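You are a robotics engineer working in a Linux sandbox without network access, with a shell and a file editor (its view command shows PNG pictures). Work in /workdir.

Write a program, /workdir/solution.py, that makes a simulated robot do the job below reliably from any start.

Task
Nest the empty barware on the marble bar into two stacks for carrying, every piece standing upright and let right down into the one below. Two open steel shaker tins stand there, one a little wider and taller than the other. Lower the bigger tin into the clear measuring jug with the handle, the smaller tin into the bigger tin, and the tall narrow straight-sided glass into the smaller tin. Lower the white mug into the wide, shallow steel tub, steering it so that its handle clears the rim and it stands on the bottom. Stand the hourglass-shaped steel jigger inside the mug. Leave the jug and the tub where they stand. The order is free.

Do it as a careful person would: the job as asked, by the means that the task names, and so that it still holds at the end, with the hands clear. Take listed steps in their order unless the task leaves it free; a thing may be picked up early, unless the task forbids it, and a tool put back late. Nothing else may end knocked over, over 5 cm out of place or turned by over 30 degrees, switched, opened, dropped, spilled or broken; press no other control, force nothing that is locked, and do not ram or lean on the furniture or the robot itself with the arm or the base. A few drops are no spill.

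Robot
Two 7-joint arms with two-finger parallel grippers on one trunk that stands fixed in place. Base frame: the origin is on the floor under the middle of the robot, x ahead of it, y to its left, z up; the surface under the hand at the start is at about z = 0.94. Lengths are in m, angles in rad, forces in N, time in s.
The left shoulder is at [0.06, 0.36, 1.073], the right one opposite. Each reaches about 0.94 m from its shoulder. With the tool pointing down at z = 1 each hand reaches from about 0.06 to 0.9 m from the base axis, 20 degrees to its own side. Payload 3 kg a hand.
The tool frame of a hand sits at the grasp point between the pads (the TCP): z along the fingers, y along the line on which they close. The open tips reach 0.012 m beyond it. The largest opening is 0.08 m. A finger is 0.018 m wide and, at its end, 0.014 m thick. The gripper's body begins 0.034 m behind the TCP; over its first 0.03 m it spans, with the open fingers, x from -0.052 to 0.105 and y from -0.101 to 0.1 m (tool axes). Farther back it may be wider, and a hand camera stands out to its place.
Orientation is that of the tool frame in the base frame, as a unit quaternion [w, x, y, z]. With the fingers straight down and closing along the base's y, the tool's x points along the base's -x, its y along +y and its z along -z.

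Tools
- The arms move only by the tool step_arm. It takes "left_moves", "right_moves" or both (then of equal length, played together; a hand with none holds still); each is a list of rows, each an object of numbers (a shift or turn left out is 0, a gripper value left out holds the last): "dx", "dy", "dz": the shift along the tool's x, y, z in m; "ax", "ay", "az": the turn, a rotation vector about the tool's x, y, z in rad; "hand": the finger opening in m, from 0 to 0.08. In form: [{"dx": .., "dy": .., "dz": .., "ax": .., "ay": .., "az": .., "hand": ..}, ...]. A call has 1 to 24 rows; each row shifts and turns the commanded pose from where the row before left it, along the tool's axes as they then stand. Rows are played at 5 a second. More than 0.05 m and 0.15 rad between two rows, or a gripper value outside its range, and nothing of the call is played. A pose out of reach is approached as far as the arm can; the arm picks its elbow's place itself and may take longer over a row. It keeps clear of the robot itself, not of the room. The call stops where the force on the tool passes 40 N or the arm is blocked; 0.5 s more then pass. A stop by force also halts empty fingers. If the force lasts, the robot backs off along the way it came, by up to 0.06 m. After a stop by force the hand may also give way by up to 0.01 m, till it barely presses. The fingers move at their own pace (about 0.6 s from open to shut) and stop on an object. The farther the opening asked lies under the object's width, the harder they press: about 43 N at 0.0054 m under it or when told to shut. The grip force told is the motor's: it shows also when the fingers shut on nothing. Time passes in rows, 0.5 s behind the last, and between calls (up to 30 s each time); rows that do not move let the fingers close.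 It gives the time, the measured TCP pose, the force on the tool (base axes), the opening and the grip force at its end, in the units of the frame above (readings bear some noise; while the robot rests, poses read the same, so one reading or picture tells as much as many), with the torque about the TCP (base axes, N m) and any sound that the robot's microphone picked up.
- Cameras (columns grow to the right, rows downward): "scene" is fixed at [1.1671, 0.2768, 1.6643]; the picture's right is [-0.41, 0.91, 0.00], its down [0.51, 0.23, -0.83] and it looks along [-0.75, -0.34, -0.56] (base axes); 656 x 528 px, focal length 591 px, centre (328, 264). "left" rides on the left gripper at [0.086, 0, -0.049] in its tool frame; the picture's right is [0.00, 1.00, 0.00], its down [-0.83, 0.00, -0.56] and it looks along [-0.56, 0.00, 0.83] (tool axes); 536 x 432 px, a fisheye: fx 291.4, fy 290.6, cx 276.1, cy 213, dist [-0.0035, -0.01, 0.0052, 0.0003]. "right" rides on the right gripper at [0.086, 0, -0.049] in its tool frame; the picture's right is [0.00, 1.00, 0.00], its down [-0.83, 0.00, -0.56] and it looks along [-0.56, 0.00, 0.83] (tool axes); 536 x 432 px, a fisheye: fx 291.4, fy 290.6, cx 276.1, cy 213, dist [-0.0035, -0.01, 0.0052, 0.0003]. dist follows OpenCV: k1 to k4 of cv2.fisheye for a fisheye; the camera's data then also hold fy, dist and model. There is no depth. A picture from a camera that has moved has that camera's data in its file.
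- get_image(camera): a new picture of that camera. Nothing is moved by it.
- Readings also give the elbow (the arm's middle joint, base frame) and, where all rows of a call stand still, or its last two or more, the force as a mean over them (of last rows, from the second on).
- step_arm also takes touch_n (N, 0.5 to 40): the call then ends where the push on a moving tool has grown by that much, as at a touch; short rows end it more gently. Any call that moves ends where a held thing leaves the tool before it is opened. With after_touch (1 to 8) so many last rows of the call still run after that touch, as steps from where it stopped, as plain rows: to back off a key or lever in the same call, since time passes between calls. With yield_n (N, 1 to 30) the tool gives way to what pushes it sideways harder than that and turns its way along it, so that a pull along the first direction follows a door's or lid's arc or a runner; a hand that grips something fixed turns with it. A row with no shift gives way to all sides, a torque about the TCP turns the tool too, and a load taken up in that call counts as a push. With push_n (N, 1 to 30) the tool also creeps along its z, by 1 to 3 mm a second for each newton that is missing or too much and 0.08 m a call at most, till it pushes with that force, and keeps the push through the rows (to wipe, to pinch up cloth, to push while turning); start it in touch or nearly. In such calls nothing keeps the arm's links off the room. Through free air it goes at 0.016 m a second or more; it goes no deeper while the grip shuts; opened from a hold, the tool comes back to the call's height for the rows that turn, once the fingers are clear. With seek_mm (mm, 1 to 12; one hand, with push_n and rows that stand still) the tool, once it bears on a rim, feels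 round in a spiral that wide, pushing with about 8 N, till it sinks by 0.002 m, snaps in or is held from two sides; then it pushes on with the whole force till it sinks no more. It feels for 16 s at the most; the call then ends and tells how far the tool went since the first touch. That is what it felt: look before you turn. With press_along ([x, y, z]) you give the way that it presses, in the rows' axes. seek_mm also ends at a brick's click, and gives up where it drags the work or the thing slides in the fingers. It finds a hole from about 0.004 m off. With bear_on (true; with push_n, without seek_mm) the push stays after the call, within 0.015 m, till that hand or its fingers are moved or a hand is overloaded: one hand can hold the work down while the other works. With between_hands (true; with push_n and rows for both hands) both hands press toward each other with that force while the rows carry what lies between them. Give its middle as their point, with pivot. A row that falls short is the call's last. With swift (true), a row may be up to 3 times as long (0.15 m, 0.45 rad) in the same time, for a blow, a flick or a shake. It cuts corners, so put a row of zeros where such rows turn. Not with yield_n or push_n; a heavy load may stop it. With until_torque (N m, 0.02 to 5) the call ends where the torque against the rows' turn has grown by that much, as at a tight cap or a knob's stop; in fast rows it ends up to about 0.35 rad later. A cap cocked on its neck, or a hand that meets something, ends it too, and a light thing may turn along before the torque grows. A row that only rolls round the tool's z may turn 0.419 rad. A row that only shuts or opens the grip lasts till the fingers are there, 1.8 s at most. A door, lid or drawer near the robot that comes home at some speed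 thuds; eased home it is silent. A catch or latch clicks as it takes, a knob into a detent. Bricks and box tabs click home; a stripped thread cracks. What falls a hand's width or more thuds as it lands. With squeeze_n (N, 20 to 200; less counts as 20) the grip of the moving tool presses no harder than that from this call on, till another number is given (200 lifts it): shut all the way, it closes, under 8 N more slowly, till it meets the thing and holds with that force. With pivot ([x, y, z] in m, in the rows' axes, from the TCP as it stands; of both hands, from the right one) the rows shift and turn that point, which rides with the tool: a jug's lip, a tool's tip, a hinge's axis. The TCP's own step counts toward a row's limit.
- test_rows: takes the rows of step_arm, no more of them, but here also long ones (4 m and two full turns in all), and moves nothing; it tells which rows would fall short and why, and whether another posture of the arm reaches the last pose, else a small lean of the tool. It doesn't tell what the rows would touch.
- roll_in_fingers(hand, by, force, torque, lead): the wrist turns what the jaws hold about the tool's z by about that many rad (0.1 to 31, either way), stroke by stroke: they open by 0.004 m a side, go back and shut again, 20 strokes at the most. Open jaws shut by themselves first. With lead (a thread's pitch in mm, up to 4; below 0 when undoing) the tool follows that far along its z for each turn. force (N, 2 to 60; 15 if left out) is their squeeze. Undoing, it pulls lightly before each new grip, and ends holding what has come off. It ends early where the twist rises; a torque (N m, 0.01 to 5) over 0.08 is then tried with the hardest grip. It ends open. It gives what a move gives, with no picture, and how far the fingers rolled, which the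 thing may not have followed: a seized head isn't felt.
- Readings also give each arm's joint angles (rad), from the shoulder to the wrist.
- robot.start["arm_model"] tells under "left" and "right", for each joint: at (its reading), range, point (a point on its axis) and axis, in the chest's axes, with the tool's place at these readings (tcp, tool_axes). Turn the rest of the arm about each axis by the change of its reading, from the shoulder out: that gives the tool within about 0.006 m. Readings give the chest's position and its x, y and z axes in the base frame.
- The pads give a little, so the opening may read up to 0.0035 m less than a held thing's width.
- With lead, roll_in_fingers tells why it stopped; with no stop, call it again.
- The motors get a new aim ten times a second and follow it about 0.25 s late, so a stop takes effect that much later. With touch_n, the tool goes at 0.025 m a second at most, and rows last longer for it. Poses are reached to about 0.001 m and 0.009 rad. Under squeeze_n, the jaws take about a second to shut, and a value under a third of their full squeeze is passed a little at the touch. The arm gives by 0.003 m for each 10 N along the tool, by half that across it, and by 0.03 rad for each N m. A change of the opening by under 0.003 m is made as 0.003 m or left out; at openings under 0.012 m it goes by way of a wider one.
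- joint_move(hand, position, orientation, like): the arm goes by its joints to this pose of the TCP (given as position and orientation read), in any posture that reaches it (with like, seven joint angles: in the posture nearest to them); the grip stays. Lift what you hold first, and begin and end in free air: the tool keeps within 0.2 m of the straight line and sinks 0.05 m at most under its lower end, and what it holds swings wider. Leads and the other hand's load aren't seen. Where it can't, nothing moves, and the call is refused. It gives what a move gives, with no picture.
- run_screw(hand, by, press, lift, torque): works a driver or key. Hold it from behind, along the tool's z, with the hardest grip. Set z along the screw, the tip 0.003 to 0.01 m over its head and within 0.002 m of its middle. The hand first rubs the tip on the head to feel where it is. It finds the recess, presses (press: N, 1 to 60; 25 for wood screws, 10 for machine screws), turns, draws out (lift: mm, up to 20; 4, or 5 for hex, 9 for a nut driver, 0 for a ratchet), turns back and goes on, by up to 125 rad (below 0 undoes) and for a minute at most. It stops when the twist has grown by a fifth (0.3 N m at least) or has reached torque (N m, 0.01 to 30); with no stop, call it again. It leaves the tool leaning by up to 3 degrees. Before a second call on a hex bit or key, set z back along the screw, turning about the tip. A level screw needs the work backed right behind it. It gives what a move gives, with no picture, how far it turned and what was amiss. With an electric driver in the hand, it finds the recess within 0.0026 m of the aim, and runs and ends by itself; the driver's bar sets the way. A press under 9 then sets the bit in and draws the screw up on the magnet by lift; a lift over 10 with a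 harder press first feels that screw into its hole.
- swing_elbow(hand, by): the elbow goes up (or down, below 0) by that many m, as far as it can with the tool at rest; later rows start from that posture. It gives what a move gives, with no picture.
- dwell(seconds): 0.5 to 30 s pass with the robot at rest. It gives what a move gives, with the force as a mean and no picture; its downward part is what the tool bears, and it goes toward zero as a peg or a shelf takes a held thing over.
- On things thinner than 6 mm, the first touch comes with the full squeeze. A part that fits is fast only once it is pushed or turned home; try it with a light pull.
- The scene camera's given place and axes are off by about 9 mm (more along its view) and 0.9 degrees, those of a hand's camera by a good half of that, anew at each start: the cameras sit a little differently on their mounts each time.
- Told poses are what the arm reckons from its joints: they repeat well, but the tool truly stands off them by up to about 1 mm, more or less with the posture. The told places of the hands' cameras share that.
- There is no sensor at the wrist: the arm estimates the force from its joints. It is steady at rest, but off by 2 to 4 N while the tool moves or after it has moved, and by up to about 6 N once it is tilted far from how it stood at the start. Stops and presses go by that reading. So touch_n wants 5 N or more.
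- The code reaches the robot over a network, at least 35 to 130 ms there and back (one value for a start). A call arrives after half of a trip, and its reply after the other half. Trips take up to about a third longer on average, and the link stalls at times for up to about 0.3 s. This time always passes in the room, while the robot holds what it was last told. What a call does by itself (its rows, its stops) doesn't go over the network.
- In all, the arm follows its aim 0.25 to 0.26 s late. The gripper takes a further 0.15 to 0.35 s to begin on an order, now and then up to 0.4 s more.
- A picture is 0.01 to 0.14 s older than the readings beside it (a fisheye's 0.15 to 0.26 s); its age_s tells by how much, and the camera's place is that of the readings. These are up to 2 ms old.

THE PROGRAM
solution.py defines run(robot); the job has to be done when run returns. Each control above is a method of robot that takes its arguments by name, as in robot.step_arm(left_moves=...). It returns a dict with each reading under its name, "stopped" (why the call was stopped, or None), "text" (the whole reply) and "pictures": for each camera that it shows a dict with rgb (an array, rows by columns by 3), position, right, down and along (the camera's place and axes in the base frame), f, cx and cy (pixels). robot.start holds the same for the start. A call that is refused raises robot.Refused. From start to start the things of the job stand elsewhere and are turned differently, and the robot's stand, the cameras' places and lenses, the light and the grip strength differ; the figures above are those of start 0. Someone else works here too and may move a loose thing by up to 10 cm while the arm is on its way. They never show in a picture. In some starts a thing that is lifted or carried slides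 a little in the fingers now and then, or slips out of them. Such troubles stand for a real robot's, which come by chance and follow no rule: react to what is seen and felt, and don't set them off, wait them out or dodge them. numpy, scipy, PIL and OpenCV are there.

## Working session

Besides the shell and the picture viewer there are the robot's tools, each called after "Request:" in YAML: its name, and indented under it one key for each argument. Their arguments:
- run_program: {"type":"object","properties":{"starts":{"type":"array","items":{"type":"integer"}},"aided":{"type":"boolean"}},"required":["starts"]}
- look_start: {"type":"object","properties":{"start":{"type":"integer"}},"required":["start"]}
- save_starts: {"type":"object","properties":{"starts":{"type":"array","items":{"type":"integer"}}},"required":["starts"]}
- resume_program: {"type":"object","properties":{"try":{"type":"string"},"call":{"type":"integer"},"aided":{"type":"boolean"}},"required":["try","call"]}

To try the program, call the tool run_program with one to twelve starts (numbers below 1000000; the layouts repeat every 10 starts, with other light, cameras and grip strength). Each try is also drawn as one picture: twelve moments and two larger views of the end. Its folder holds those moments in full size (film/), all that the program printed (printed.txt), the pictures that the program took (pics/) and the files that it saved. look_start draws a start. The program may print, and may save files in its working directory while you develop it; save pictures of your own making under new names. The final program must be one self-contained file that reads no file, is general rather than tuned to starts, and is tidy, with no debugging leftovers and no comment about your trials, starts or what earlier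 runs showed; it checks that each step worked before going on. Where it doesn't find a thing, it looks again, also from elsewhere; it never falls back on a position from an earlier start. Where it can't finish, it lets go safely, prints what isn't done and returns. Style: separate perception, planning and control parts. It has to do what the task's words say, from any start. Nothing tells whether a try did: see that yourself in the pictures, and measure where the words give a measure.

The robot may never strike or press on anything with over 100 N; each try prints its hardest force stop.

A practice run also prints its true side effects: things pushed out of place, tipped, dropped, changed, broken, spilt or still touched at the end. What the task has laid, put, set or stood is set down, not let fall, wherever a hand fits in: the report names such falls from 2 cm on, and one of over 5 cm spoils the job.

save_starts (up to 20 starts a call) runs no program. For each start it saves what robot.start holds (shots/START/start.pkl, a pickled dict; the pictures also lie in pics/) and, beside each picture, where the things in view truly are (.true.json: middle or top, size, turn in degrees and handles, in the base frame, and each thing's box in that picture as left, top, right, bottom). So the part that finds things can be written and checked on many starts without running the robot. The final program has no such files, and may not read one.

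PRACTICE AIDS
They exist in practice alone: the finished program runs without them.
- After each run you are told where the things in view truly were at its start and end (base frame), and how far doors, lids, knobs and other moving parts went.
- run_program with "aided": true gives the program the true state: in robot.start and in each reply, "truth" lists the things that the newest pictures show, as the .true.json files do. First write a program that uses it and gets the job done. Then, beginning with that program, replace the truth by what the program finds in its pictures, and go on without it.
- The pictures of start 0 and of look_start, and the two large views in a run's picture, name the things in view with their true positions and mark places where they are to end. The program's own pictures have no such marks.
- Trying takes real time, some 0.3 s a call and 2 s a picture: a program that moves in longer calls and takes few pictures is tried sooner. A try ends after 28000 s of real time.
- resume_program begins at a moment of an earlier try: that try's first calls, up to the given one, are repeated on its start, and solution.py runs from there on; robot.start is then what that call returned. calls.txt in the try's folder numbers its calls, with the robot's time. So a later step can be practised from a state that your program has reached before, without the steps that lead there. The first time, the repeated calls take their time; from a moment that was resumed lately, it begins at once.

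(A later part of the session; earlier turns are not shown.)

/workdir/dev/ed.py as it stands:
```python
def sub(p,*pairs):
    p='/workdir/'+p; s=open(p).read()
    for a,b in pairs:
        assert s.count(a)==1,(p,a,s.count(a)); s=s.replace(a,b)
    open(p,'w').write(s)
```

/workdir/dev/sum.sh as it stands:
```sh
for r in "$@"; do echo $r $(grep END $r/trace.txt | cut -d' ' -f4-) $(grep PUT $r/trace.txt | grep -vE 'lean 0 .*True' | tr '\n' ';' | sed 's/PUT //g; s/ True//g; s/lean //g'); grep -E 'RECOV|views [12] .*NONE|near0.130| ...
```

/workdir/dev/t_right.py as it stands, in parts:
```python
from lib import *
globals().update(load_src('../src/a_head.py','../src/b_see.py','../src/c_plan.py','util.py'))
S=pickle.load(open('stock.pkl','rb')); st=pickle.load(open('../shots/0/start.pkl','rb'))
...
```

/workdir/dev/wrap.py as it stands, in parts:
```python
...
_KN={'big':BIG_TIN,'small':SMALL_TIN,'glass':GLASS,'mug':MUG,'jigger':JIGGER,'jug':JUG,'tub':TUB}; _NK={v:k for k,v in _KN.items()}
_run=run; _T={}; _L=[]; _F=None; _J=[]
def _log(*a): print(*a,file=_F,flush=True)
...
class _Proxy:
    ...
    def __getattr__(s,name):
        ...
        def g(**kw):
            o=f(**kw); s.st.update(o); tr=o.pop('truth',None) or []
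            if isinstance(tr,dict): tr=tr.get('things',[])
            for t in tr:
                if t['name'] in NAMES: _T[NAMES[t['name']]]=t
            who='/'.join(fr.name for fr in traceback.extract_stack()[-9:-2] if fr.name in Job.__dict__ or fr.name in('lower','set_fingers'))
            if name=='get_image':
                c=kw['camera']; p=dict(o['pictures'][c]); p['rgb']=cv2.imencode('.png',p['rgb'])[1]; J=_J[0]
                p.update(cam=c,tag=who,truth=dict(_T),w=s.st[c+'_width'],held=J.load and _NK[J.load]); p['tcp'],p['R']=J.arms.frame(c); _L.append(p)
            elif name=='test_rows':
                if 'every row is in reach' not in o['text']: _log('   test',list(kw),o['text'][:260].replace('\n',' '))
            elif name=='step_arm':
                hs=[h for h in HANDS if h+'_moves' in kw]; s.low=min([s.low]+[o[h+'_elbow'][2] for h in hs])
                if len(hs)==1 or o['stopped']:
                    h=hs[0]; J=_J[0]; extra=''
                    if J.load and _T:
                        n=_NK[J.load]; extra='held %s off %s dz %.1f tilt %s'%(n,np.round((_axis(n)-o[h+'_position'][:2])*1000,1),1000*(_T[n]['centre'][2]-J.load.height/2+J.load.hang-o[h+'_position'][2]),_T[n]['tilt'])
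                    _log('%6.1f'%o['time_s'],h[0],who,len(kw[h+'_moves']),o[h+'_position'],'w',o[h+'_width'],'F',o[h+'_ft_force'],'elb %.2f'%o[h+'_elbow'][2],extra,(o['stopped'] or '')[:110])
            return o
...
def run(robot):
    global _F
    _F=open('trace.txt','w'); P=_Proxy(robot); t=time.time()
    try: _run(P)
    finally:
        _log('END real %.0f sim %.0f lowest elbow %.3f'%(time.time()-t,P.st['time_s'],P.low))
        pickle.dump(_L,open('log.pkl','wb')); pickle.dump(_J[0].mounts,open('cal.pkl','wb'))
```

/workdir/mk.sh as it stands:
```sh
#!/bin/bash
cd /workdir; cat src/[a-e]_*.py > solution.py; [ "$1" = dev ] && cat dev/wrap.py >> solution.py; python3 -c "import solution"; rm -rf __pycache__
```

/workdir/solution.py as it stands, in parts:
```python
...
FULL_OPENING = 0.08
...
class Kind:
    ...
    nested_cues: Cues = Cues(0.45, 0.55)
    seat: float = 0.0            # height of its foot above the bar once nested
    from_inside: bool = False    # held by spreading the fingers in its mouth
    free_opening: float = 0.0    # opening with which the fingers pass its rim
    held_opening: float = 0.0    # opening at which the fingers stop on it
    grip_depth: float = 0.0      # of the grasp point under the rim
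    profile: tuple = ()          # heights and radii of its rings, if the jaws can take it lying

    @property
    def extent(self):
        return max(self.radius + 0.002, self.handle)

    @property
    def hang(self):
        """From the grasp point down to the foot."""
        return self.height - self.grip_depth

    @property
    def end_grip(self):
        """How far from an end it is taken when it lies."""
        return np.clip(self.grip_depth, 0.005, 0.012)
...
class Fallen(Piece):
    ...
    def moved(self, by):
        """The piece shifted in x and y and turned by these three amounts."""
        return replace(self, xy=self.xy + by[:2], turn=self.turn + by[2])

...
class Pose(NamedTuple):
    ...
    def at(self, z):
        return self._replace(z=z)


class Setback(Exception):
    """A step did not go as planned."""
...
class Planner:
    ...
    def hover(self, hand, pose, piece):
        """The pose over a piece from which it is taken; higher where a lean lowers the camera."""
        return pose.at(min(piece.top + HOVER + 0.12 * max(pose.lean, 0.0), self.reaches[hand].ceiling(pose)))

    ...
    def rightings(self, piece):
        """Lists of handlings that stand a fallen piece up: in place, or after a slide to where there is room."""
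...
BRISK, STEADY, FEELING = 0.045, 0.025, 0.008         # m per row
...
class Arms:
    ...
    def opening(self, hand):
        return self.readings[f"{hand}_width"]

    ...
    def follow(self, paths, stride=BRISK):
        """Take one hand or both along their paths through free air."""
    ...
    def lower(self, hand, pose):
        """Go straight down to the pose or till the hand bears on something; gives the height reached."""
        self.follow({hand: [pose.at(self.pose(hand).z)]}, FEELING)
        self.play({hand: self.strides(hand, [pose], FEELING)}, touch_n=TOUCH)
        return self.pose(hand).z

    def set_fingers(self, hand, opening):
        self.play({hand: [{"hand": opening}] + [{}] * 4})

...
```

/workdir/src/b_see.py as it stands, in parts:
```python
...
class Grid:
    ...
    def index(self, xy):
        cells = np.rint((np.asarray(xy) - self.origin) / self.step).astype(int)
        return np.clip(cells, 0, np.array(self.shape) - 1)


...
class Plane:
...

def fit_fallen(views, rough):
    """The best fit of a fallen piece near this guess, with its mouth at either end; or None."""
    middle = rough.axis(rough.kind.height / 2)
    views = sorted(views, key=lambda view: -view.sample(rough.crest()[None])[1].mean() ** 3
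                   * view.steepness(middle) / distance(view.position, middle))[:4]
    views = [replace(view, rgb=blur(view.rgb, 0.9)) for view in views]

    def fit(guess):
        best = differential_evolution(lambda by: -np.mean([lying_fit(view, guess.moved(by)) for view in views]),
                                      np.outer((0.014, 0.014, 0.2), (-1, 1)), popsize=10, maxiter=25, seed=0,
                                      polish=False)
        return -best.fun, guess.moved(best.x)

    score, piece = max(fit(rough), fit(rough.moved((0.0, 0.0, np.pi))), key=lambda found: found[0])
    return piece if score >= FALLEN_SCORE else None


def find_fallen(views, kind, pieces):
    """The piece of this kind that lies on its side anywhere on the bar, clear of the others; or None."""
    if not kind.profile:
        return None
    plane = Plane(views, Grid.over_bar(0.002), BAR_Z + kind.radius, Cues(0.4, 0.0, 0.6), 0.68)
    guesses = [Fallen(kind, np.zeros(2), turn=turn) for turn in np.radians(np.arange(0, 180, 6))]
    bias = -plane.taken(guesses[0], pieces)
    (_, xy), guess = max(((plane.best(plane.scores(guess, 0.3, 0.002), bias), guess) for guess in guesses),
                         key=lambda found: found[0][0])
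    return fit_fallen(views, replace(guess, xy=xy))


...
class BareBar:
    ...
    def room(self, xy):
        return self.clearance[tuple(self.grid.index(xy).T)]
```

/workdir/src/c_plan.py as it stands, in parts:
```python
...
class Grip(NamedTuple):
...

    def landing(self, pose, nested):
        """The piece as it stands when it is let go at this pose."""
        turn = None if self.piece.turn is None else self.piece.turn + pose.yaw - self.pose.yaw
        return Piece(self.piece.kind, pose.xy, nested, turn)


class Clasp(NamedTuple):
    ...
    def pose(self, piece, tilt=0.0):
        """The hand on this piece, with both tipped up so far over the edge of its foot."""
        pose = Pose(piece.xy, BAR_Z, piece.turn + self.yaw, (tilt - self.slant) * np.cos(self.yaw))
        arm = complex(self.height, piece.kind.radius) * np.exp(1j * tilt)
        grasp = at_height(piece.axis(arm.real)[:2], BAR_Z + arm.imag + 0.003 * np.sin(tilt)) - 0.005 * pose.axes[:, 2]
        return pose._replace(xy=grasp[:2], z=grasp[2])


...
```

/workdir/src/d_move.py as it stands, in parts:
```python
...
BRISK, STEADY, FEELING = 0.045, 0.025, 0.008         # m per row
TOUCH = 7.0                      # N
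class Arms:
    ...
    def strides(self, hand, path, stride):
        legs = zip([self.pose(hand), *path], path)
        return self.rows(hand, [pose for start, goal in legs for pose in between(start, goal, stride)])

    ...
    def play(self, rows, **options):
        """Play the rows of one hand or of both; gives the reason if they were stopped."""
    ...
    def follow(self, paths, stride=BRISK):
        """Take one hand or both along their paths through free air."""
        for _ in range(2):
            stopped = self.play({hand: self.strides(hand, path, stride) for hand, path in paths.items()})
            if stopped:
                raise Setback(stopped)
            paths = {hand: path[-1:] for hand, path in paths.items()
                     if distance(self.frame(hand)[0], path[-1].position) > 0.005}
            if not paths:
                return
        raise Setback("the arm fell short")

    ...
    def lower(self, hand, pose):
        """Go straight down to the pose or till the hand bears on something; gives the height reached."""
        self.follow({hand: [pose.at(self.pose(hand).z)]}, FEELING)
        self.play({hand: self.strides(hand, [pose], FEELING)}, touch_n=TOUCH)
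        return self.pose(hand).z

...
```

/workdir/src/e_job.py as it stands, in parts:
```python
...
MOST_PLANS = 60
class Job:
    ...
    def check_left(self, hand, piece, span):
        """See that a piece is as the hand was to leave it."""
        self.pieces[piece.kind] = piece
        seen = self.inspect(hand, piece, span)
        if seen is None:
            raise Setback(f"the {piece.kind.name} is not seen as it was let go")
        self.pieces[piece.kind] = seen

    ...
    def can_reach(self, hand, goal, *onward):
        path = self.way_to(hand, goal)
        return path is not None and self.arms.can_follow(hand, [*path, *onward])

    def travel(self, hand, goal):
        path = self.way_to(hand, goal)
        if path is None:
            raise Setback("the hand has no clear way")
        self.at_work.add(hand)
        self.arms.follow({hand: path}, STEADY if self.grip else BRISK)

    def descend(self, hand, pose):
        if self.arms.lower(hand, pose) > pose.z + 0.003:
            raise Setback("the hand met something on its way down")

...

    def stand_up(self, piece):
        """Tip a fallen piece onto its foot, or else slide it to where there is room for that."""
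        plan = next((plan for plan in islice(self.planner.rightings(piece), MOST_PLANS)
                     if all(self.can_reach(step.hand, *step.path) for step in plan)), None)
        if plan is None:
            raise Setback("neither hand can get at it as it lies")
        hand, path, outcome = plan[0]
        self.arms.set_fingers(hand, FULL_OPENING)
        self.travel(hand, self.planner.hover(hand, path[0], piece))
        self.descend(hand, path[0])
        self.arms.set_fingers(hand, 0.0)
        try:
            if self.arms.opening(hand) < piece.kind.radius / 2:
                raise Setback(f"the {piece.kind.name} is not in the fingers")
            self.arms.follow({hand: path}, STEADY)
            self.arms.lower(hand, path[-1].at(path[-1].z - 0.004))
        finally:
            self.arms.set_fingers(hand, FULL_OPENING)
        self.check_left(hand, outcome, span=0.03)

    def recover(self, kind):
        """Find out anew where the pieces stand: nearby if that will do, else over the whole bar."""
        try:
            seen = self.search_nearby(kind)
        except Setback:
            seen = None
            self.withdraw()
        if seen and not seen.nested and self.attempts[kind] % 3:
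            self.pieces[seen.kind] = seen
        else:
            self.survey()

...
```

Request:
run_program:
  starts: [60,61,63,64,65,66,68,69]
  aided: true

```text
start 60: the program crashed; ended at 34 s after 37 calls; force stops 0; side effects: none; picture: runs/016_start60/film.png
truly, at the start (base frame, m): extra large spare shaker tin middle [0.418, 0.056, 0.997], turned 61.0 degrees; measuring jug middle [0.378, -0.126, 1.012], turned -173.0 degrees; shaker tin middle [0.735, -0.045, 0.99], turned -38.0 degrees; tall spoon glass middle [0.363, 0.288, 1.015], turned 15.0 degrees; mug middle [0.416, -0.284, 0.987], turned 54.0 degrees; steel ice tub middle [0.638, -0.282, 0.976], turned 166.0 degrees; steel jigger middle [0.658, 0.1, 0.992], turned -35.0 degrees
truly, at the end (base frame, m): extra large spare shaker tin middle [0.418, 0.056, 0.997], turned 61.0 degrees; measuring jug middle [0.378, -0.126, 1.012], turned -173.0 degrees; shaker tin middle [0.735, -0.045, 0.99], turned -38.0 degrees; tall spoon glass middle [0.363, 0.288, 1.015], turned 15.0 degrees; mug middle [0.416, -0.284, 0.987], turned 54.0 degrees; steel ice tub middle [0.638, -0.282, 0.976], turned 166.0 degrees; steel jigger middle [0.658, 0.1, 0.992], turned -35.0 degrees; coaster middle [0.44, -0.58, 0.943], turned -78.0 degrees
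truly, parts that move: white flip lid turns from 0 (shut) to 165 (open) degrees: -0 at the start, -0 to -0 on the way, -0 at the end
Traceback (most recent call last):
  File "solution.py", line 1338, in run
    try: _run(P)
         ~~~~^^^
  File "solution.py", line 1253, in run
    stage()
    ~~~~~^^
  File "solution.py", line 1362, in _work
    try: self.nest(k) if k.from_inside else _topple(self,k,rng); break
         ~~~~~~~~~^^^
  File "solution.py", line 1139, in nest
    if self.pick_up(kind):
       ~~~~~~~~~~~~^^^^^^
  File "solution.py", line 1152, in pick_up
    grips = sorted(self.planner.grips(kind), key=lambda grip: self.grips_tried[grip.manner] // 2)
  File "solution.py", line 1152, in <lambda>
    grips = sorted(self.planner.grips(kind), key=lambda grip: self.grips_tried[grip.manner] // 2)
                                                                               ^^^^^^^^^^^
AttributeError: 'Grip' object has no attribute 'manner'

start 61: the program crashed; ended at 33 s after 37 calls; force stops 0; side effects: none; picture: runs/016_start61/film.png
truly, at the start (base frame, m): extra large spare shaker tin middle [0.232, 0.043, 0.997], turned 122.0 degrees; measuring jug middle [0.435, -0.072, 1.012], turned -101.0 degrees; shaker tin middle [0.617, 0.177, 0.99], turned -84.0 degrees; tall spoon glass middle [0.408, 0.422, 1.015], turned -160.0 degrees; mug middle [0.244, -0.377, 0.987], turned 35.0 degrees; steel ice tub middle [0.634, -0.158, 0.976], turned 148.0 degrees; steel jigger middle [0.513, 0.135, 0.992], turned -139.0 degrees
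truly, at the end (base frame, m): extra large spare shaker tin middle [0.232, 0.043, 0.997], turned 122.0 degrees; measuring jug middle [0.435, -0.072, 1.012], turned -101.0 degrees; shaker tin middle [0.617, 0.177, 0.99], turned -84.0 degrees; tall spoon glass middle [0.408, 0.422, 1.015], turned -160.0 degrees; mug middle [0.244, -0.377, 0.987], turned 35.0 degrees; steel ice tub middle [0.634, -0.158, 0.976], turned 148.0 degrees; steel jigger middle [0.513, 0.135, 0.992], turned -139.0 degrees; coaster middle [0.39, -0.53, 0.943], turned -78.0 degrees; bar spoon middle [0.514, 0.518, 0.945], turned -86.0 degrees
truly, parts that move: white flip lid turns from 0 (shut) to 165 (open) degrees: -0 at the start, -0 to -0 on the way, -0 at the end
Traceback (most recent call last):
  File "solution.py", line 1338, in run
    try: _run(P)
         ~~~~^^^
  File "solution.py", line 1253, in run
    stage()
    ~~~~~^^
  File "solution.py", line 1362, in _work
    try: self.nest(k) if k.from_inside else _topple(self,k,rng); break
         ~~~~~~~~~^^^
  File "solution.py", line 1139, in nest
    if self.pick_up(kind):
       ~~~~~~~~~~~~^^^^^^
  File "solution.py", line 1152, in pick_up
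    grips = sorted(self.planner.grips(kind), key=lambda grip: self.grips_tried[grip.manner] // 2)
  File "solution.py", line 1152, in <lambda>
    grips = sorted(self.planner.grips(kind), key=lambda grip: self.grips_tried[grip.manner] // 2)
                                                                               ^^^^^^^^^^^
AttributeError: 'Grip' object has no attribute 'manner'

start 63: the program crashed; ended at 33 s after 37 calls; force stops 0; side effects: none; picture: runs/016_start63/film.png
truly, at the start (base frame, m): extra large spare shaker tin middle [0.533, 0.157, 0.997], turned -84.0 degrees; measuring jug middle [0.507, -0.098, 1.012], turned -20.0 degrees; shaker tin middle [0.719, 0.262, 0.99], turned 84.0 degrees; tall spoon glass middle [0.366, 0.135, 1.015], turned 84.0 degrees; mug middle [0.325, -0.276, 0.987], turned 180.0 degrees; steel ice tub middle [0.717, -0.272, 0.976], turned 6.0 degrees; steel jigger middle [0.779, 0.106, 0.992], turned 70.0 degrees; steel pourer middle [0.977, 0.103, 1.257], turned -88.0 degrees
truly, at the end (base frame, m): extra large spare shaker tin middle [0.533, 0.157, 0.997], turned -84.0 degrees; measuring jug middle [0.507, -0.098, 1.012], turned -20.0 degrees; shaker tin middle [0.719, 0.262, 0.99], turned 84.0 degrees; tall spoon glass middle [0.366, 0.135, 1.015], turned 84.0 degrees; mug middle [0.325, -0.276, 0.987], turned 180.0 degrees; steel ice tub middle [0.717, -0.272, 0.976], turned 6.0 degrees; steel jigger middle [0.779, 0.106, 0.992], turned 70.0 degrees; coaster middle [0.49, -0.53, 0.943], turned -78.0 degrees
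truly, parts that move: white flip lid turns from 0 (shut) to 165 (open) degrees: -0 at the start, -0 to -0 on the way, -0 at the end
Traceback (most recent call last):
  File "solution.py", line 1338, in run
    try: _run(P)
         ~~~~^^^
  File "solution.py", line 1253, in run
    stage()
    ~~~~~^^
  File "solution.py", line 1362, in _work
    try: self.nest(k) if k.from_inside else _topple(self,k,rng); break
         ~~~~~~~~~^^^
  File "solution.py", line 1139, in nest
    if self.pick_up(kind):
       ~~~~~~~~~~~~^^^^^^
  File "solution.py", line 1152, in pick_up
    grips = sorted(self.planner.grips(kind), key=lambda grip: self.grips_tried[grip.manner] // 2)
  File "solution.py", line 1152, in <lambda>
    grips = sorted(self.planner.grips(kind), key=lambda grip: self.grips_tried[grip.manner] // 2)
                                                                               ^^^^^^^^^^^
AttributeError: 'Grip' object has no attribute 'manner'

start 64: the program crashed; ended at 36 s after 37 calls; force stops 0; side effects: none; picture: runs/016_start64/film.png
truly, at the start (base frame, m): extra large spare shaker tin middle [0.309, 0.047, 0.997], turned -24.0 degrees; measuring jug middle [0.406, -0.193, 1.012], turned -96.0 degrees; shaker tin middle [0.685, -0.108, 0.99], turned 97.0 degrees; tall spoon glass middle [0.266, 0.211, 1.015], turned -148.0 degrees; mug middle [0.242, -0.288, 0.987], turned 19.0 degrees; steel ice tub middle [0.593, -0.278, 0.976], turned 1.0 degrees; steel jigger middle [0.577, -0.139, 0.992], turned -75.0 degrees; steel ice tongs middle [0.56, -0.522, 0.951], turned -82.0 degrees
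truly, at the end (base frame, m): extra large spare shaker tin middle [0.309, 0.047, 0.997], turned -24.0 degrees; measuring jug middle [0.406, -0.193, 1.012], turned -96.0 degrees; shaker tin middle [0.685, -0.108, 0.99], turned 97.0 degrees; tall spoon glass middle [0.266, 0.211, 1.015], turned -148.0 degrees; mug middle [0.242, -0.288, 0.987], turned 19.0 degrees; steel ice tub middle [0.593, -0.278, 0.976], turned 1.0 degrees; steel jigger middle [0.577, -0.139, 0.992], turned -75.0 degrees; coaster middle [0.39, -0.53, 0.943], turned -78.0 degrees; bar spoon middle [0.514, 0.518, 0.945], turned -86.0 degrees; steel ice tongs middle [0.56, -0.522, 0.951], turned -82.0 degrees
truly, parts that move: white flip lid turns from 0 (shut) to 165 (open) degrees: -0 at the start, -0 to -0 on the way, -0 at the end
Traceback (most recent call last):
  File "solution.py", line 1338, in run
    try: _run(P)
         ~~~~^^^
  File "solution.py", line 1253, in run
    stage()
    ~~~~~^^
  File "solution.py", line 1362, in _work
    try: self.nest(k) if k.from_inside else _topple(self,k,rng); break
         ~~~~~~~~~^^^
  File "solution.py", line 1139, in nest
    if self.pick_up(kind):
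       ~~~~~~~~~~~~^^^^^^
  File "solution.py", line 1152, in pick_up
    grips = sorted(self.planner.grips(kind), key=lambda grip: self.grips_tried[grip.manner] // 2)
  File "solution.py", line 1152, in <lambda>
    grips = sorted(self.planner.grips(kind), key=lambda grip: self.grips_tried[grip.manner] // 2)
                                                                               ^^^^^^^^^^^
AttributeError: 'Grip' object has no attribute 'manner'

start 65: the program crashed; ended at 34 s after 37 calls; force stops 0; side effects: none; picture: runs/016_start65/film.png
truly, at the start (base frame, m): extra large spare shaker tin middle [0.339, 0.169, 0.997], turned 157.0 degrees; measuring jug middle [0.401, -0.134, 1.012], turned -26.0 degrees; shaker tin middle [0.653, -0.02, 0.99], turned 86.0 degrees; tall spoon glass middle [0.388, 0.304, 1.015], turned -108.0 degrees; mug middle [0.424, -0.309, 0.987], turned 129.0 degrees; steel ice tub middle [0.675, -0.326, 0.976], turned 173.0 degrees; steel jigger middle [0.677, -0.133, 0.992], turned -84.0 degrees; bar spoon middle [0.565, 0.368, 0.945], turned -86.0 degrees
truly, at the end (base frame, m): extra large spare shaker tin middle [0.339, 0.169, 0.997], turned 157.0 degrees; measuring jug middle [0.401, -0.134, 1.012], turned -26.0 degrees; shaker tin middle [0.653, -0.02, 0.99], turned 86.0 degrees; tall spoon glass middle [0.388, 0.304, 1.015], turned -108.0 degrees; mug middle [0.424, -0.309, 0.987], turned 129.0 degrees; steel ice tub middle [0.675, -0.326, 0.976], turned 173.0 degrees; steel jigger middle [0.677, -0.133, 0.992], turned -84.0 degrees; coaster middle [0.44, -0.68, 0.943], turned -78.0 degrees; kitchen scale tare button middle [0.394, 0.865, 0.959], slid to -0.0 (shut 0.0, open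 0.002)
truly, parts that move: white flip lid turns from 0 (shut) to 165 (open) degrees: -0 at the start, -0 to -0 on the way, -0 at the end; kitchen scale tare button slides from 0 (shut) to 2 (open) mm: -0 at the start, -0 to -0 on the way, -0 at the end
Traceback (most recent call last):
  File "solution.py", line 1338, in run
    try: _run(P)
         ~~~~^^^
  File "solution.py", line 1253, in run
    stage()
    ~~~~~^^
  File "solution.py", line 1362, in _work
    try: self.nest(k) if k.from_inside else _topple(self,k,rng); break
         ~~~~~~~~~^^^
  File "solution.py", line 1139, in nest
    if self.pick_up(kind):
       ~~~~~~~~~~~~^^^^^^
  File "solution.py", line 1152, in pick_up
    grips = sorted(self.planner.grips(kind), key=lambda grip: self.grips_tried[grip.manner] // 2)
  File "solution.py", line 1152, in <lambda>
    grips = sorted(self.planner.grips(kind), key=lambda grip: self.grips_tried[grip.manner] // 2)
                                                                               ^^^^^^^^^^^
AttributeError: 'Grip' object has no attribute 'manner'

start 66: the program crashed; ended at 34 s after 37 calls; force stops 0; side effects: none; picture: runs/016_start66/film.png
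truly, at the start (base frame, m): extra large spare shaker tin middle [0.386, 0.397, 0.997], turned -121.0 degrees; measuring jug middle [0.306, 0.099, 1.012], turned 135.0 degrees; shaker tin middle [0.578, 0.243, 0.99], turned -107.0 degrees; tall spoon glass middle [0.401, 0.277, 1.015], turned -105.0 degrees; mug middle [0.284, -0.224, 0.987], turned -82.0 degrees; steel ice tub middle [0.642, -0.154, 0.976], turned 162.0 degrees; steel jigger middle [0.599, 0.036, 0.992], turned 175.0 degrees; bar spoon middle [0.515, 0.518, 0.945], turned -86.0 degrees
truly, at the end (base frame, m): extra large spare shaker tin middle [0.386, 0.397, 0.997], turned -121.0 degrees; measuring jug middle [0.306, 0.099, 1.012], turned 135.0 degrees; shaker tin middle [0.578, 0.243, 0.99], turned -107.0 degrees; tall spoon glass middle [0.401, 0.277, 1.015], turned -105.0 degrees; mug middle [0.284, -0.224, 0.987], turned -82.0 degrees; steel ice tub middle [0.642, -0.154, 0.976], turned 162.0 degrees; steel jigger middle [0.599, 0.036, 0.992], turned 175.0 degrees; coaster middle [0.39, -0.53, 0.943], turned -78.0 degrees; bar spoon middle [0.515, 0.518, 0.945], turned -86.0 degrees
truly, parts that move: white flip lid turns from 0 (shut) to 165 (open) degrees: -0 at the start, -0 to -0 on the way, -0 at the end
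Traceback (most recent call last):
  File "solution.py", line 1338, in run
    try: _run(P)
         ~~~~^^^
  File "solution.py", line 1253, in run
    stage()
    ~~~~~^^
  File "solution.py", line 1362, in _work
    try: self.nest(k) if k.from_inside else _topple(self,k,rng); break
         ~~~~~~~~~^^^
  File "solution.py", line 1139, in nest
    if self.pick_up(kind):
       ~~~~~~~~~~~~^^^^^^
  File "solution.py", line 1152, in pick_up
    grips = sorted(self.planner.grips(kind), key=lambda grip: self.grips_tried[grip.manner] // 2)
  File "solution.py", line 1152, in <lambda>
    grips = sorted(self.planner.grips(kind), key=lambda grip: self.grips_tried[grip.manner] // 2)
                                                                               ^^^^^^^^^^^
AttributeError: 'Grip' object has no attribute 'manner'

start 68: the program crashed; ended at 30 s after 37 calls; force stops 0; side effects: none; picture: runs/016_start68/film.png
truly, at the start (base frame, m): extra large spare shaker tin middle [0.467, 0.323, 0.997], turned -26.0 degrees; measuring jug middle [0.377, -0.092, 1.012], turned 81.0 degrees; shaker tin middle [0.648, 0.223, 0.99], turned 61.0 degrees; tall spoon glass middle [0.343, 0.341, 1.015], turned -145.0 degrees; mug middle [0.431, -0.372, 0.987], turned 124.0 degrees; steel ice tub middle [0.628, -0.13, 0.976], turned 50.0 degrees; steel jigger middle [0.787, 0.103, 0.992], turned -150.0 degrees; bar spoon middle [0.614, 0.518, 0.945], turned -86.0 degrees
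truly, at the end (base frame, m): extra large spare shaker tin middle [0.467, 0.323, 0.997], turned -26.0 degrees; measuring jug middle [0.377, -0.092, 1.012], turned 81.0 degrees; shaker tin middle [0.648, 0.223, 0.99], turned 61.0 degrees; tall spoon glass middle [0.343, 0.341, 1.015], turned -145.0 degrees; mug middle [0.431, -0.372, 0.987], turned 124.0 degrees; steel ice tub middle [0.628, -0.13, 0.976], turned 50.0 degrees; steel jigger middle [0.787, 0.103, 0.992], turned -150.0 degrees; coaster middle [0.49, -0.53, 0.943], turned -78.0 degrees
truly, parts that move: white flip lid turns from 0 (shut) to 165 (open) degrees: -0 at the start, -0 to -0 on the way, -0 at the end
Traceback (most recent call last):
  File "solution.py", line 1338, in run
    try: _run(P)
         ~~~~^^^
  File "solution.py", line 1253, in run
    stage()
    ~~~~~^^
  File "solution.py", line 1362, in _work
    try: self.nest(k) if k.from_inside else _topple(self,k,rng); break
         ~~~~~~~~~^^^
  File "solution.py", line 1139, in nest
    if self.pick_up(kind):
       ~~~~~~~~~~~~^^^^^^
  File "solution.py", line 1152, in pick_up
    grips = sorted(self.planner.grips(kind), key=lambda grip: self.grips_tried[grip.manner] // 2)
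  File "solution.py", line 1152, in <lambda>
    grips = sorted(self.planner.grips(kind), key=lambda grip: self.grips_tried[grip.manner] // 2)
                                                                               ^^^^^^^^^^^
AttributeError: 'Grip' object has no attribute 'manner'

start 69: the program crashed; ended at 34 s after 37 calls; force stops 0; side effects: none; picture: runs/016_start69/film.png
truly, at the start (base frame, m): extra large spare shaker tin middle [0.484, 0.147, 0.997], turned 109.0 degrees; measuring jug middle [0.424, -0.214, 1.012], turned 64.0 degrees; shaker tin middle [0.66, -0.182, 0.99], turned 88.0 degrees; tall spoon glass middle [0.579, 0.361, 1.015], turned 68.0 degrees; mug middle [0.422, -0.415, 0.987], turned -130.0 degrees; steel ice tub middle [0.836, -0.419, 0.976], turned -37.0 degrees; steel jigger middle [0.786, 0.019, 0.992], turned 160.0 degrees
truly, at the end (base frame, m): extra large spare shaker tin middle [0.484, 0.147, 0.997], turned 109.0 degrees; measuring jug middle [0.424, -0.214, 1.012], turned 64.0 degrees; shaker tin middle [0.66, -0.182, 0.99], turned 88.0 degrees; tall spoon glass middle [0.579, 0.361, 1.015], turned 68.0 degrees; mug middle [0.422, -0.415, 0.987], turned -130.0 degrees; steel ice tub middle [0.836, -0.419, 0.976], turned -37.0 degrees; steel jigger middle [0.786, 0.019, 0.992], turned 160.0 degrees; coaster middle [0.54, -0.58, 0.943], turned -78.0 degrees
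truly, parts that move: white flip lid turns from 0 (shut) to 165 (open) degrees: -0 at the start, -0 to -0 on the way, -0 at the end
Traceback (most recent call last):
  File "solution.py", line 1338, in run
    try: _run(P)
         ~~~~^^^
  File "solution.py", line 1253, in run
    stage()
    ~~~~~^^
  File "solution.py", line 1362, in _work
    try: self.nest(k) if k.from_inside else _topple(self,k,rng); break
         ~~~~~~~~~^^^
  File "solution.py", line 1139, in nest
    if self.pick_up(kind):
       ~~~~~~~~~~~~^^^^^^
  File "solution.py", line 1152, in pick_up
    grips = sorted(self.planner.grips(kind), key=lambda grip: self.grips_tried[grip.manner] // 2)
  File "solution.py", line 1152, in <lambda>
    grips = sorted(self.planner.grips(kind), key=lambda grip: self.grips_tried[grip.manner] // 2)
                                                                               ^^^^^^^^^^^
AttributeError: 'Grip' object has no attribute 'manner'
```

```bash
cd /workdir; bash dev/sum.sh runs/016_* | sed 's/array//; s/; the commanded.*//'
```

```text
runs/016_start60 sim 34 lowest elbow 1.338
runs/016_start61 sim 33 lowest elbow 1.337
runs/016_start63 sim 32 lowest elbow 1.339
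runs/016_start64 sim 36 lowest elbow 1.337
runs/016_start65 sim 34 lowest elbow 1.338
runs/016_start66 sim 34 lowest elbow 1.339
runs/016_start68 sim 30 lowest elbow 1.337
runs/016_start69 sim 34 lowest elbow 1.338
```

```bash
cd /workdir && rm -rf runs/016_* runs/014_*; python3 - <<'E'
import sys,re; sys.path.insert(0,'dev')
from ed import sub
sub('src/c_plan.py',
('''    def landing(self, pose, nested):''','''    @property
    def manner(self):
        return self.piece.kind, self.hand, self.pose.lean

    def landing(self, pose, nested):'''))
E
./mk.sh dev; cat dev/topple.py >> solution.py; python3 -m pyflakes solution.py 2>&1 | head -5
```

```text
python3.13: No module named pyflakes
```

Request:
run_program:
  starts: [63]
  aided: true

```text
start 63: the program ran to its end; ended at 692 s after 392 calls; force stops 0; side effects: none; picture: runs/017_start63/film.png
truly, at the start (base frame, m): extra large spare shaker tin middle [0.533, 0.157, 0.997], turned -84.0 degrees; measuring jug middle [0.507, -0.098, 1.012], turned -20.0 degrees; shaker tin middle [0.719, 0.262, 0.99], turned 84.0 degrees; tall spoon glass middle [0.366, 0.135, 1.015], turned 84.0 degrees; mug middle [0.325, -0.276, 0.987], turned 180.0 degrees; steel ice tub middle [0.717, -0.272, 0.976], turned 6.0 degrees; steel jigger middle [0.779, 0.106, 0.992], turned 70.0 degrees; steel pourer middle [0.977, 0.103, 1.257], turned -88.0 degrees
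truly, at the end (base frame, m): extra large spare shaker tin middle [0.488, -0.092, 1.001], turned 28.0 degrees; measuring jug middle [0.506, -0.097, 1.012], turned -19.0 degrees; shaker tin middle [0.488, -0.091, 0.999], turned 47.0 degrees; tall spoon glass middle [0.488, -0.091, 1.043], turned 110.0 degrees; mug middle [0.722, -0.272, 0.991], turned 172.0 degrees; steel ice tub middle [0.717, -0.272, 0.976], turned 6.0 degrees; steel jigger middle [0.74, -0.273, 1.003], turned 138.0 degrees; coaster middle [0.49, -0.53, 0.943], turned -78.0 degrees
truly, parts that move: white flip lid turns from 0 (shut) to 165 (open) degrees: -0 at the start, -0 to -0 on the way, -0 at the end; coaster drawer slides from 0 (shut) to 330 (open) mm: 0 at the start, 0 to 0 on the way, 0 at the end
jigger: the hand met something on its way down; looking again
Both stacks are nested.
```

```bash
cd /workdir; bash dev/sum.sh $(ls -d runs/* | tail -1) | sed 's/array//; s/; the commanded.*//'
```

```text
runs/017_start63 sim 692 lowest elbow 1.174 jigger right 10 yaw 45 -> 7;
   SEE near0.030 big views 1 pic 18 score 0.12/0.18 [0.5293 0.1524] NONE err 75.6
SETBACK the bigger tin is not seen where it was
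RECOVER the bigger tin is not seen where it was
   SEE near0.130 big views 2 pic 20 score 0.67/0.19 [0.4566 0.1715] ok err 0.8
   FALLEN glass views 18 pic 72 [0.51 0.68] (([0.466, 0.218]), 352) ([0.465, 0.216, 0.972], 89)
   FALLEN jigger views 18 pic 72 [0.76 0.81] (([0.687, 0.128]), 276) ([0.686, 0.127, 0.962], 89)
RECOVER the hand met something on its way down
   FALLEN jigger views 2 pic 74 [0.79 0.81] (([0.686, 0.128]), 103) ([0.686, 0.127, 0.962], 89)
   FALLEN jigger views 2 pic 76 [0.71 0.74] (([0.536, 0.082]), 160) ([0.535, 0.082, 0.962], 89)
LEFT jigger left Fallen [0.536 0.078] yaw -197 lean 20 ([0.535, 0.082, 0.962], 89)
   FALLEN jigger views 2 pic 78 [0.84 0.78] (([0.638, 0.131]), 245) ([0.636, 0.131, 0.962], 89)
LEFT jigger left Fallen [0.636 0.132] yaw 70 lean -20 ([0.636, 0.131, 0.962], 89)
   FALLEN glass views 2 pic 80 [0.92 0.58] (([0.466, 0.121]), 353) ([0.465, 0.12, 0.972], 89)
LEFT glass left Fallen [0.466 0.118] yaw -188 lean -0 ([0.465, 0.12, 0.972], 89)
LEFT glass right Piece [0.359 0.135] yaw -7 lean 70 ([0.37, 0.134, 1.015], 0)
   FALLEN jigger views 2 pic 88 [0.82 0.79] (([0.593, 0.134]), 251) ([0.588, 0.131, 0.962], 89)
LEFT jigger left Fallen [0.588 0.131] yaw 65 lean -0 ([0.588, 0.131, 0.962], 89)
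LEFT jigger left Piece [0.617 0.204] yaw 71 lean -90 ([0.618, 0.202, 0.992], 0)
```

```bash
cd /workdir && sed -n '/FALLEN jigger/,$p' runs/017_start63/trace.txt | grep -vE 'SEE|HANDLE|inspect|clear_for|FALLEN' | sed 's/work.nest.//; s/hand would fall short//; s/(1 is at the shoulder)//' | cut -c1-150 | awk '/test/{n++; if(n%5!=1) next} {print} END{print n}' | grep -vE 'lower 1 |pick_up|put_down' | head -60; grep END runs/015_start62/trace.txt; grep -c test_rows runs/017_start63/calls.txt; uptime
```

```text
 391.2 l stand_up/set_fingers 5 [0.2998, 0.6206, 1.3009] w 0.08 F [-0.2, -0.4, 0.2] elb 1.22  
 397.9 l stand_up/travel 23 [0.6924, 0.0776, 1.0211] w 0.08 F [1.2, -1.1, 1.6] elb 1.20  
 401.4 l stand_up/descend/lower 7 [0.6928, 0.0773, 0.972] w 0.08 F [-1.0, -0.1, 1.8] elb 1.20  
RECOVER the hand met something on its way down
 413.4 l stand_up/set_fingers 5 [0.655, 0.2145, 1.2104] w 0.08 F [-1.1, 0.5, -1.3] elb 1.37  
 416.6 l stand_up/travel 13 [0.6766, 0.1759, 1.0617] w 0.08 F [-0.4, -0.4, 0.9] elb 1.36  
 421.7 l stand_up/descend/lower 12 [0.6751, 0.1763, 0.9677] w 0.08 F [0.4, 0.4, -0.9] elb 1.34  
 423.9 l stand_up/set_fingers 5 [0.6753, 0.1762, 0.9671] w 0.04 F [-0.2, 0.7, 0.1] elb 1.34  
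 428.3 l stand_up 19 [0.5835, 0.0629, 0.9671] w 0.04 F [1.6, 1.5, 1.3] elb 1.32  
 432.2 l stand_up/set_fingers 5 [0.583, 0.0639, 0.967] w 0.08 F [1.4, 0.7, 0.6] elb 1.32  
LEFT jigger left Fallen [0.536 0.078] yaw -197 lean 20 ([0.535, 0.082, 0.962], 89)
 448.5 l stand_up/set_fingers 5 [0.5202, 0.1689, 1.2095] w 0.08 F [0.4, 0.6, -0.1] elb 1.40  
 451.1 l stand_up/travel 10 [0.5815, 0.0645, 1.0201] w 0.08 F [-0.7, 0.4, 1.4] elb 1.33  
 454.6 l stand_up/descend/lower 7 [0.5818, 0.0653, 0.967] w 0.08 F [0.8, -0.8, 0.5] elb 1.32  
 456.8 l stand_up/set_fingers 5 [0.5819, 0.0654, 0.9672] w 0.0398 F [1.0, -0.8, 0.5] elb 1.32  
 461.1 l stand_up 19 [0.6514, 0.1765, 0.9679] w 0.0398 F [0.0, -0.2, -0.8] elb 1.34  
 464.9 l stand_up/set_fingers 5 [0.6533, 0.177, 0.9672] w 0.0798 F [0.1, 2.9, -0.2] elb 1.34  
LEFT jigger left Fallen [0.636 0.132] yaw 70 lean -20 ([0.636, 0.131, 0.962], 89)
   test ['right_moves'] right : row 18, 19 (row 18: joint 7 at its end ; short by 0.035 m and 0.262 rad; no clear posture reaches the last pose from h
 481.0 l stand_up/set_fingers 5 [0.2987, 0.6186, 1.2996] w 0.0798 F [0.8, 0.4, 1.2] elb 1.36  
 486.3 l stand_up/travel 24 [0.421, 0.3132, 1.231] w 0.0798 F [0.3, 0.7, 1.4] elb 1.35  
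 489.1 l stand_up/travel 11 [0.4592, 0.22, 1.0418] w 0.0798 F [-0.2, 0.9, 1.0] elb 1.37  
 493.0 l stand_up/descend/lower 8 [0.4569, 0.2194, 0.9777] w 0.0798 F [1.3, -0.9, 0.0] elb 1.38  
 495.0 l stand_up/set_fingers 5 [0.4567, 0.2193, 0.9779] w 0.0635 F [2.0, -1.4, 0.6] elb 1.38  
 497.5 l stand_up 10 [0.4565, 0.119, 0.9777] w 0.0635 F [-0.2, 1.1, 2.1] elb 1.39  
 501.3 l stand_up/set_fingers 5 [0.4569, 0.1203, 0.9778] w 0.0795 F [-0.5, 1.7, 0.9] elb 1.39  
LEFT glass left Fallen [0.466 0.118] yaw -188 lean -0 ([0.465, 0.12, 0.972], 89)
 520.9 r stand_up/set_fingers 5 [0.2981, -0.62, 1.2998] w 0.0795 F [0.4, 0.2, 2.0] elb 1.37  
 526.3 r stand_up/travel 24 [0.5294, 0.1134, 1.1151] w 0.0795 F [-1.4, 0.4, 1.7] elb 1.29  
 527.4 r stand_up/travel 2 [0.5296, 0.1126, 1.0402] w 0.0795 F [-1.2, -0.2, 1.3] elb 1.29  
 531.3 r stand_up/descend/lower 8 [0.5307, 0.1133, 0.9774] w 0.0795 F [-0.9, 0.8, 0.4] elb 1.28  
 533.3 r stand_up/set_fingers 5 [0.5308, 0.1132, 0.9775] w 0.0668 F [-0.8, 0.8, 0.3] elb 1.28  
 538.1 r stand_up 13 [0.3545, 0.1362, 1.0823] w 0.0668 F [2.1, 2.3, 0.8] elb 1.24  
 541.7 r stand_up/set_fingers 5 [0.3541, 0.1357, 1.0823] w 0.0798 F [1.7, 2.3, 4.3] elb 1.24  
LEFT glass right Piece [0.359 0.135] yaw -7 lean 70 ([0.37, 0.134, 1.015], 0)
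PUT glass left lean 0 yaw -36 -> -46 True
 590.2 l stand_up/set_fingers 5 [0.4977, 0.0013, 1.2093] w 0.0798 F [-0.2, 0.8, 0.2] elb 1.39  
 594.7 l stand_up/travel 20 [0.6417, 0.1367, 1.0211] w 0.0798 F [0.4, 0.0, 0.7] elb 1.35  
 598.2 l stand_up/descend/lower 7 [0.6408, 0.1369, 0.9669] w 0.0798 F [-1.6, 1.0, 0.7] elb 1.34  
 600.6 l stand_up/set_fingers 5 [0.6409, 0.1368, 0.9669] w 0.0215 F [0.3, 0.4, 1.6] elb 1.34  
 603.2 l stand_up 10 [0.5913, 0.1371, 0.9669] w 0.0215 F [0.5, -0.5, 0.5] elb 1.36  
 607.4 l stand_up/set_fingers 5 [0.591, 0.1366, 0.9669] w 0.0795 F [0.5, 0.4, 0.5] elb 1.36  
LEFT jigger left Fallen [0.588 0.131] yaw 65 lean -0 ([0.588, 0.131, 0.962], 89)
 619.3 l stand_up/set_fingers 5 [0.5611, 0.2196, 1.2098] w 0.0795 F [-0.2, -0.9, -0.1] elb 1.40  
 623.5 l stand_up/travel 18 [0.5792, 0.0892, 1.0199] w 0.0795 F [0.1, 0.6, 0.0] elb 1.37  
 626.9 l stand_up/descend/lower 7 [0.5787, 0.0888, 0.9679] w 0.0795 F [0.5, 0.3, 1.4] elb 1.36  
 629.0 l stand_up/set_fingers 5 [0.5787, 0.0889, 0.9681] w 0.044 F [0.2, 0.4, 1.4] elb 1.36  
 632.4 l stand_up 13 [0.6194, 0.2096, 1.0421] w 0.044 F [1.5, 1.6, -0.1] elb 1.30  
 635.9 l stand_up/set_fingers 5 [0.6189, 0.2092, 1.038] w 0.08 F [1.6, 1.4, 0.1] elb 1.30  
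LEFT jigger left Piece [0.617 0.204] yaw 71 lean -90 ([0.618, 0.202, 0.992], 0)
PUT jigger right lean 10 yaw 45 -> 7 True
END real 2701 sim 692 lowest elbow 1.174
2
END real 2063 sim 622 lowest elbow 1.121
28
 04:11:45 up  4:27,  0 users,  load average: 0.01, 0.01, 0.04
```

```bash
cd /workdir && grep -h 'put_down/lower' runs/017_start63/trace.txt | grep -v 'lower 1 ' | cut -c1-260 | head -5; python3 - <<'E'
import sys,re; sys.path.insert(0,'dev')
from ed import sub
sub('src/b_see.py',
('''def fit_fallen(views, rough):
    """The best fit of a fallen piece near this guess, with its mouth at either end; or None."""
''','''def fit_fallen(views, rough, *rivals):
    """The best fit of a fallen piece near one of these guesses; or None."""
'''),
("max(fit(rough), fit(rough.moved((0.0, 0.0, np.pi))), key","max(map(fit, (rough, *rivals)), key"),
('''    return fit_fallen(views, replace(guess, xy=xy))
''','''    return fit_fallen(views, guess.moved((*xy, 0.0)), guess.moved((*xy, np.pi)))
'''))
s=open('src/e_job.py').read()
a=s.index('    def stand_up'); b=s.index('    def recover')
s=s[:a]+'''    def stand_up(self, piece):
        """Tip a fallen piece onto its foot, if need be after sliding it to where there is room."""
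        plan = next((plan for plan in islice(self.planner.rightings(piece), MOST_PLANS)
                     if all(self.can_reach(step.hand, *step.path) for step in plan)), None)
        if plan is None:
            raise Setback("neither hand can get at it as it lies")
        for step in plan:
            self.handle(*step)

    def handle(self, hand, path, outcome):
        """Clasp a fallen piece and lead it along the path, with its foot on the bar."""
        kind = outcome.kind
        self.arms.set_fingers(hand, FULL_OPENING)
        self.travel(hand, self.planner.hover(hand, path[0], self.pieces[kind]))
        self.descend(hand, path[0])
        self.arms.set_fingers(hand, 0.0)
        try:
            if self.arms.opening(hand) < kind.radius / 2:
                raise Setback(f"the {kind.name} is not in the fingers")
            if self.arms.opening(hand) < kind.held_opening - 0.002 and not isinstance(outcome, Fallen):
                self.pieces[kind] = self.pieces[kind].moved((0.0, 0.0, np.pi))
                raise Setback("the end in the fingers is too narrow to be its mouth")
            self.arms.follow({hand: path}, STEADY)
            self.arms.lower(hand, path[-1].at(path[-1].z - 0.004))
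        finally:
            self.arms.set_fingers(hand, FULL_OPENING)
        self.check_left(hand, outcome, span=0.03)

'''+s[b:]
open('src/e_job.py','w').write(s)
sub('dev/wrap.py',("            o=f(**kw); s.st.update(o)","            t0=time.time(); o=f(**kw); _RT[name]+=time.time()-t0; s.st.update(o)"),("_run=run;","_RT=Counter(); _run=run;"),
("P.st['time_s'],P.low))","P.st['time_s'],P.low),{k:round(v) for k,v in _RT.items()})"),
("'elb %.2f'%o[h+'_elbow'][2],extra,(o['stopped'] or '')[:110])","'elb %.2f rt %.0f'%(o[h+'_elbow'][2],time.time()-t0),extra,(o['stopped'] or o['text'].split('time_s')[0].replace('\\n',' '))[:160])"))
E
./mk.sh dev; cat dev/topple.py >> solution.py
```

```text
 173.4 l nest/put_down/lower 21 [0.4926, -0.0929, 1.0562] w 0.0568 F [0.3, 0.8, 1.6] elb 1.36 held big off [-1.6 -0.1] dz 0.3 tilt 1 stopped in row 21 (left hand): the force on the tool changed by as much as was asked; the commanded pose now l
 213.9 l nest/put_down/lower 20 [0.4901, -0.0922, 1.0532] w 0.0475 F [0.0, -0.4, -0.6] elb 1.36 held small off [-1.1  0.2] dz 0.3 tilt 1 
 257.1 r nest/put_down/lower 12 [0.7392, -0.2728, 1.0369] w 0.0432 F [-1.7, -1.1, 7.5] elb 1.32 held mug off [ 0.1 -1.1] dz 0.6 tilt 1 
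 580.4 l work/nest/put_down/lower 18 [0.4892, -0.0912, 1.0974] w 0.0668 F [0.5, 0.6, -2.1] elb 1.37 held glass off [-1.2  0.2] dz 0.6 tilt 1 stopped in row 18 (left hand): the force on the tool changed by as much as was asked; the commanded pose now l
 679.6 r work/nest/put_down/lower 14 [0.7407, -0.2729, 1.0537] w 0.044 F [1.7, 1.2, 2.5] elb 1.22 held jigger off [-0.7 -0.1] dz 0.3 tilt 0 stopped in row 14 (right hand): the force on the tool changed by as much as was asked; the commanded pose now 
```

```bash
cd /workdir && python3 - <<'E'
import sys,re; sys.path.insert(0,'dev')
from ed import sub
sub('src/d_move.py',
('''        self.play({hand: self.strides(hand, [pose], FEELING)}, touch_n=TOUCH)
''','''        for _ in range(2):
            touched = self.play({hand: self.strides(hand, [pose], FEELING)}, touch_n=TOUCH)
            if touched or self.pose(hand).z < pose.z + 0.003:
                break
'''))
E
./mk.sh dev; cat dev/topple.py >> solution.py
```

```text
(no output)
```

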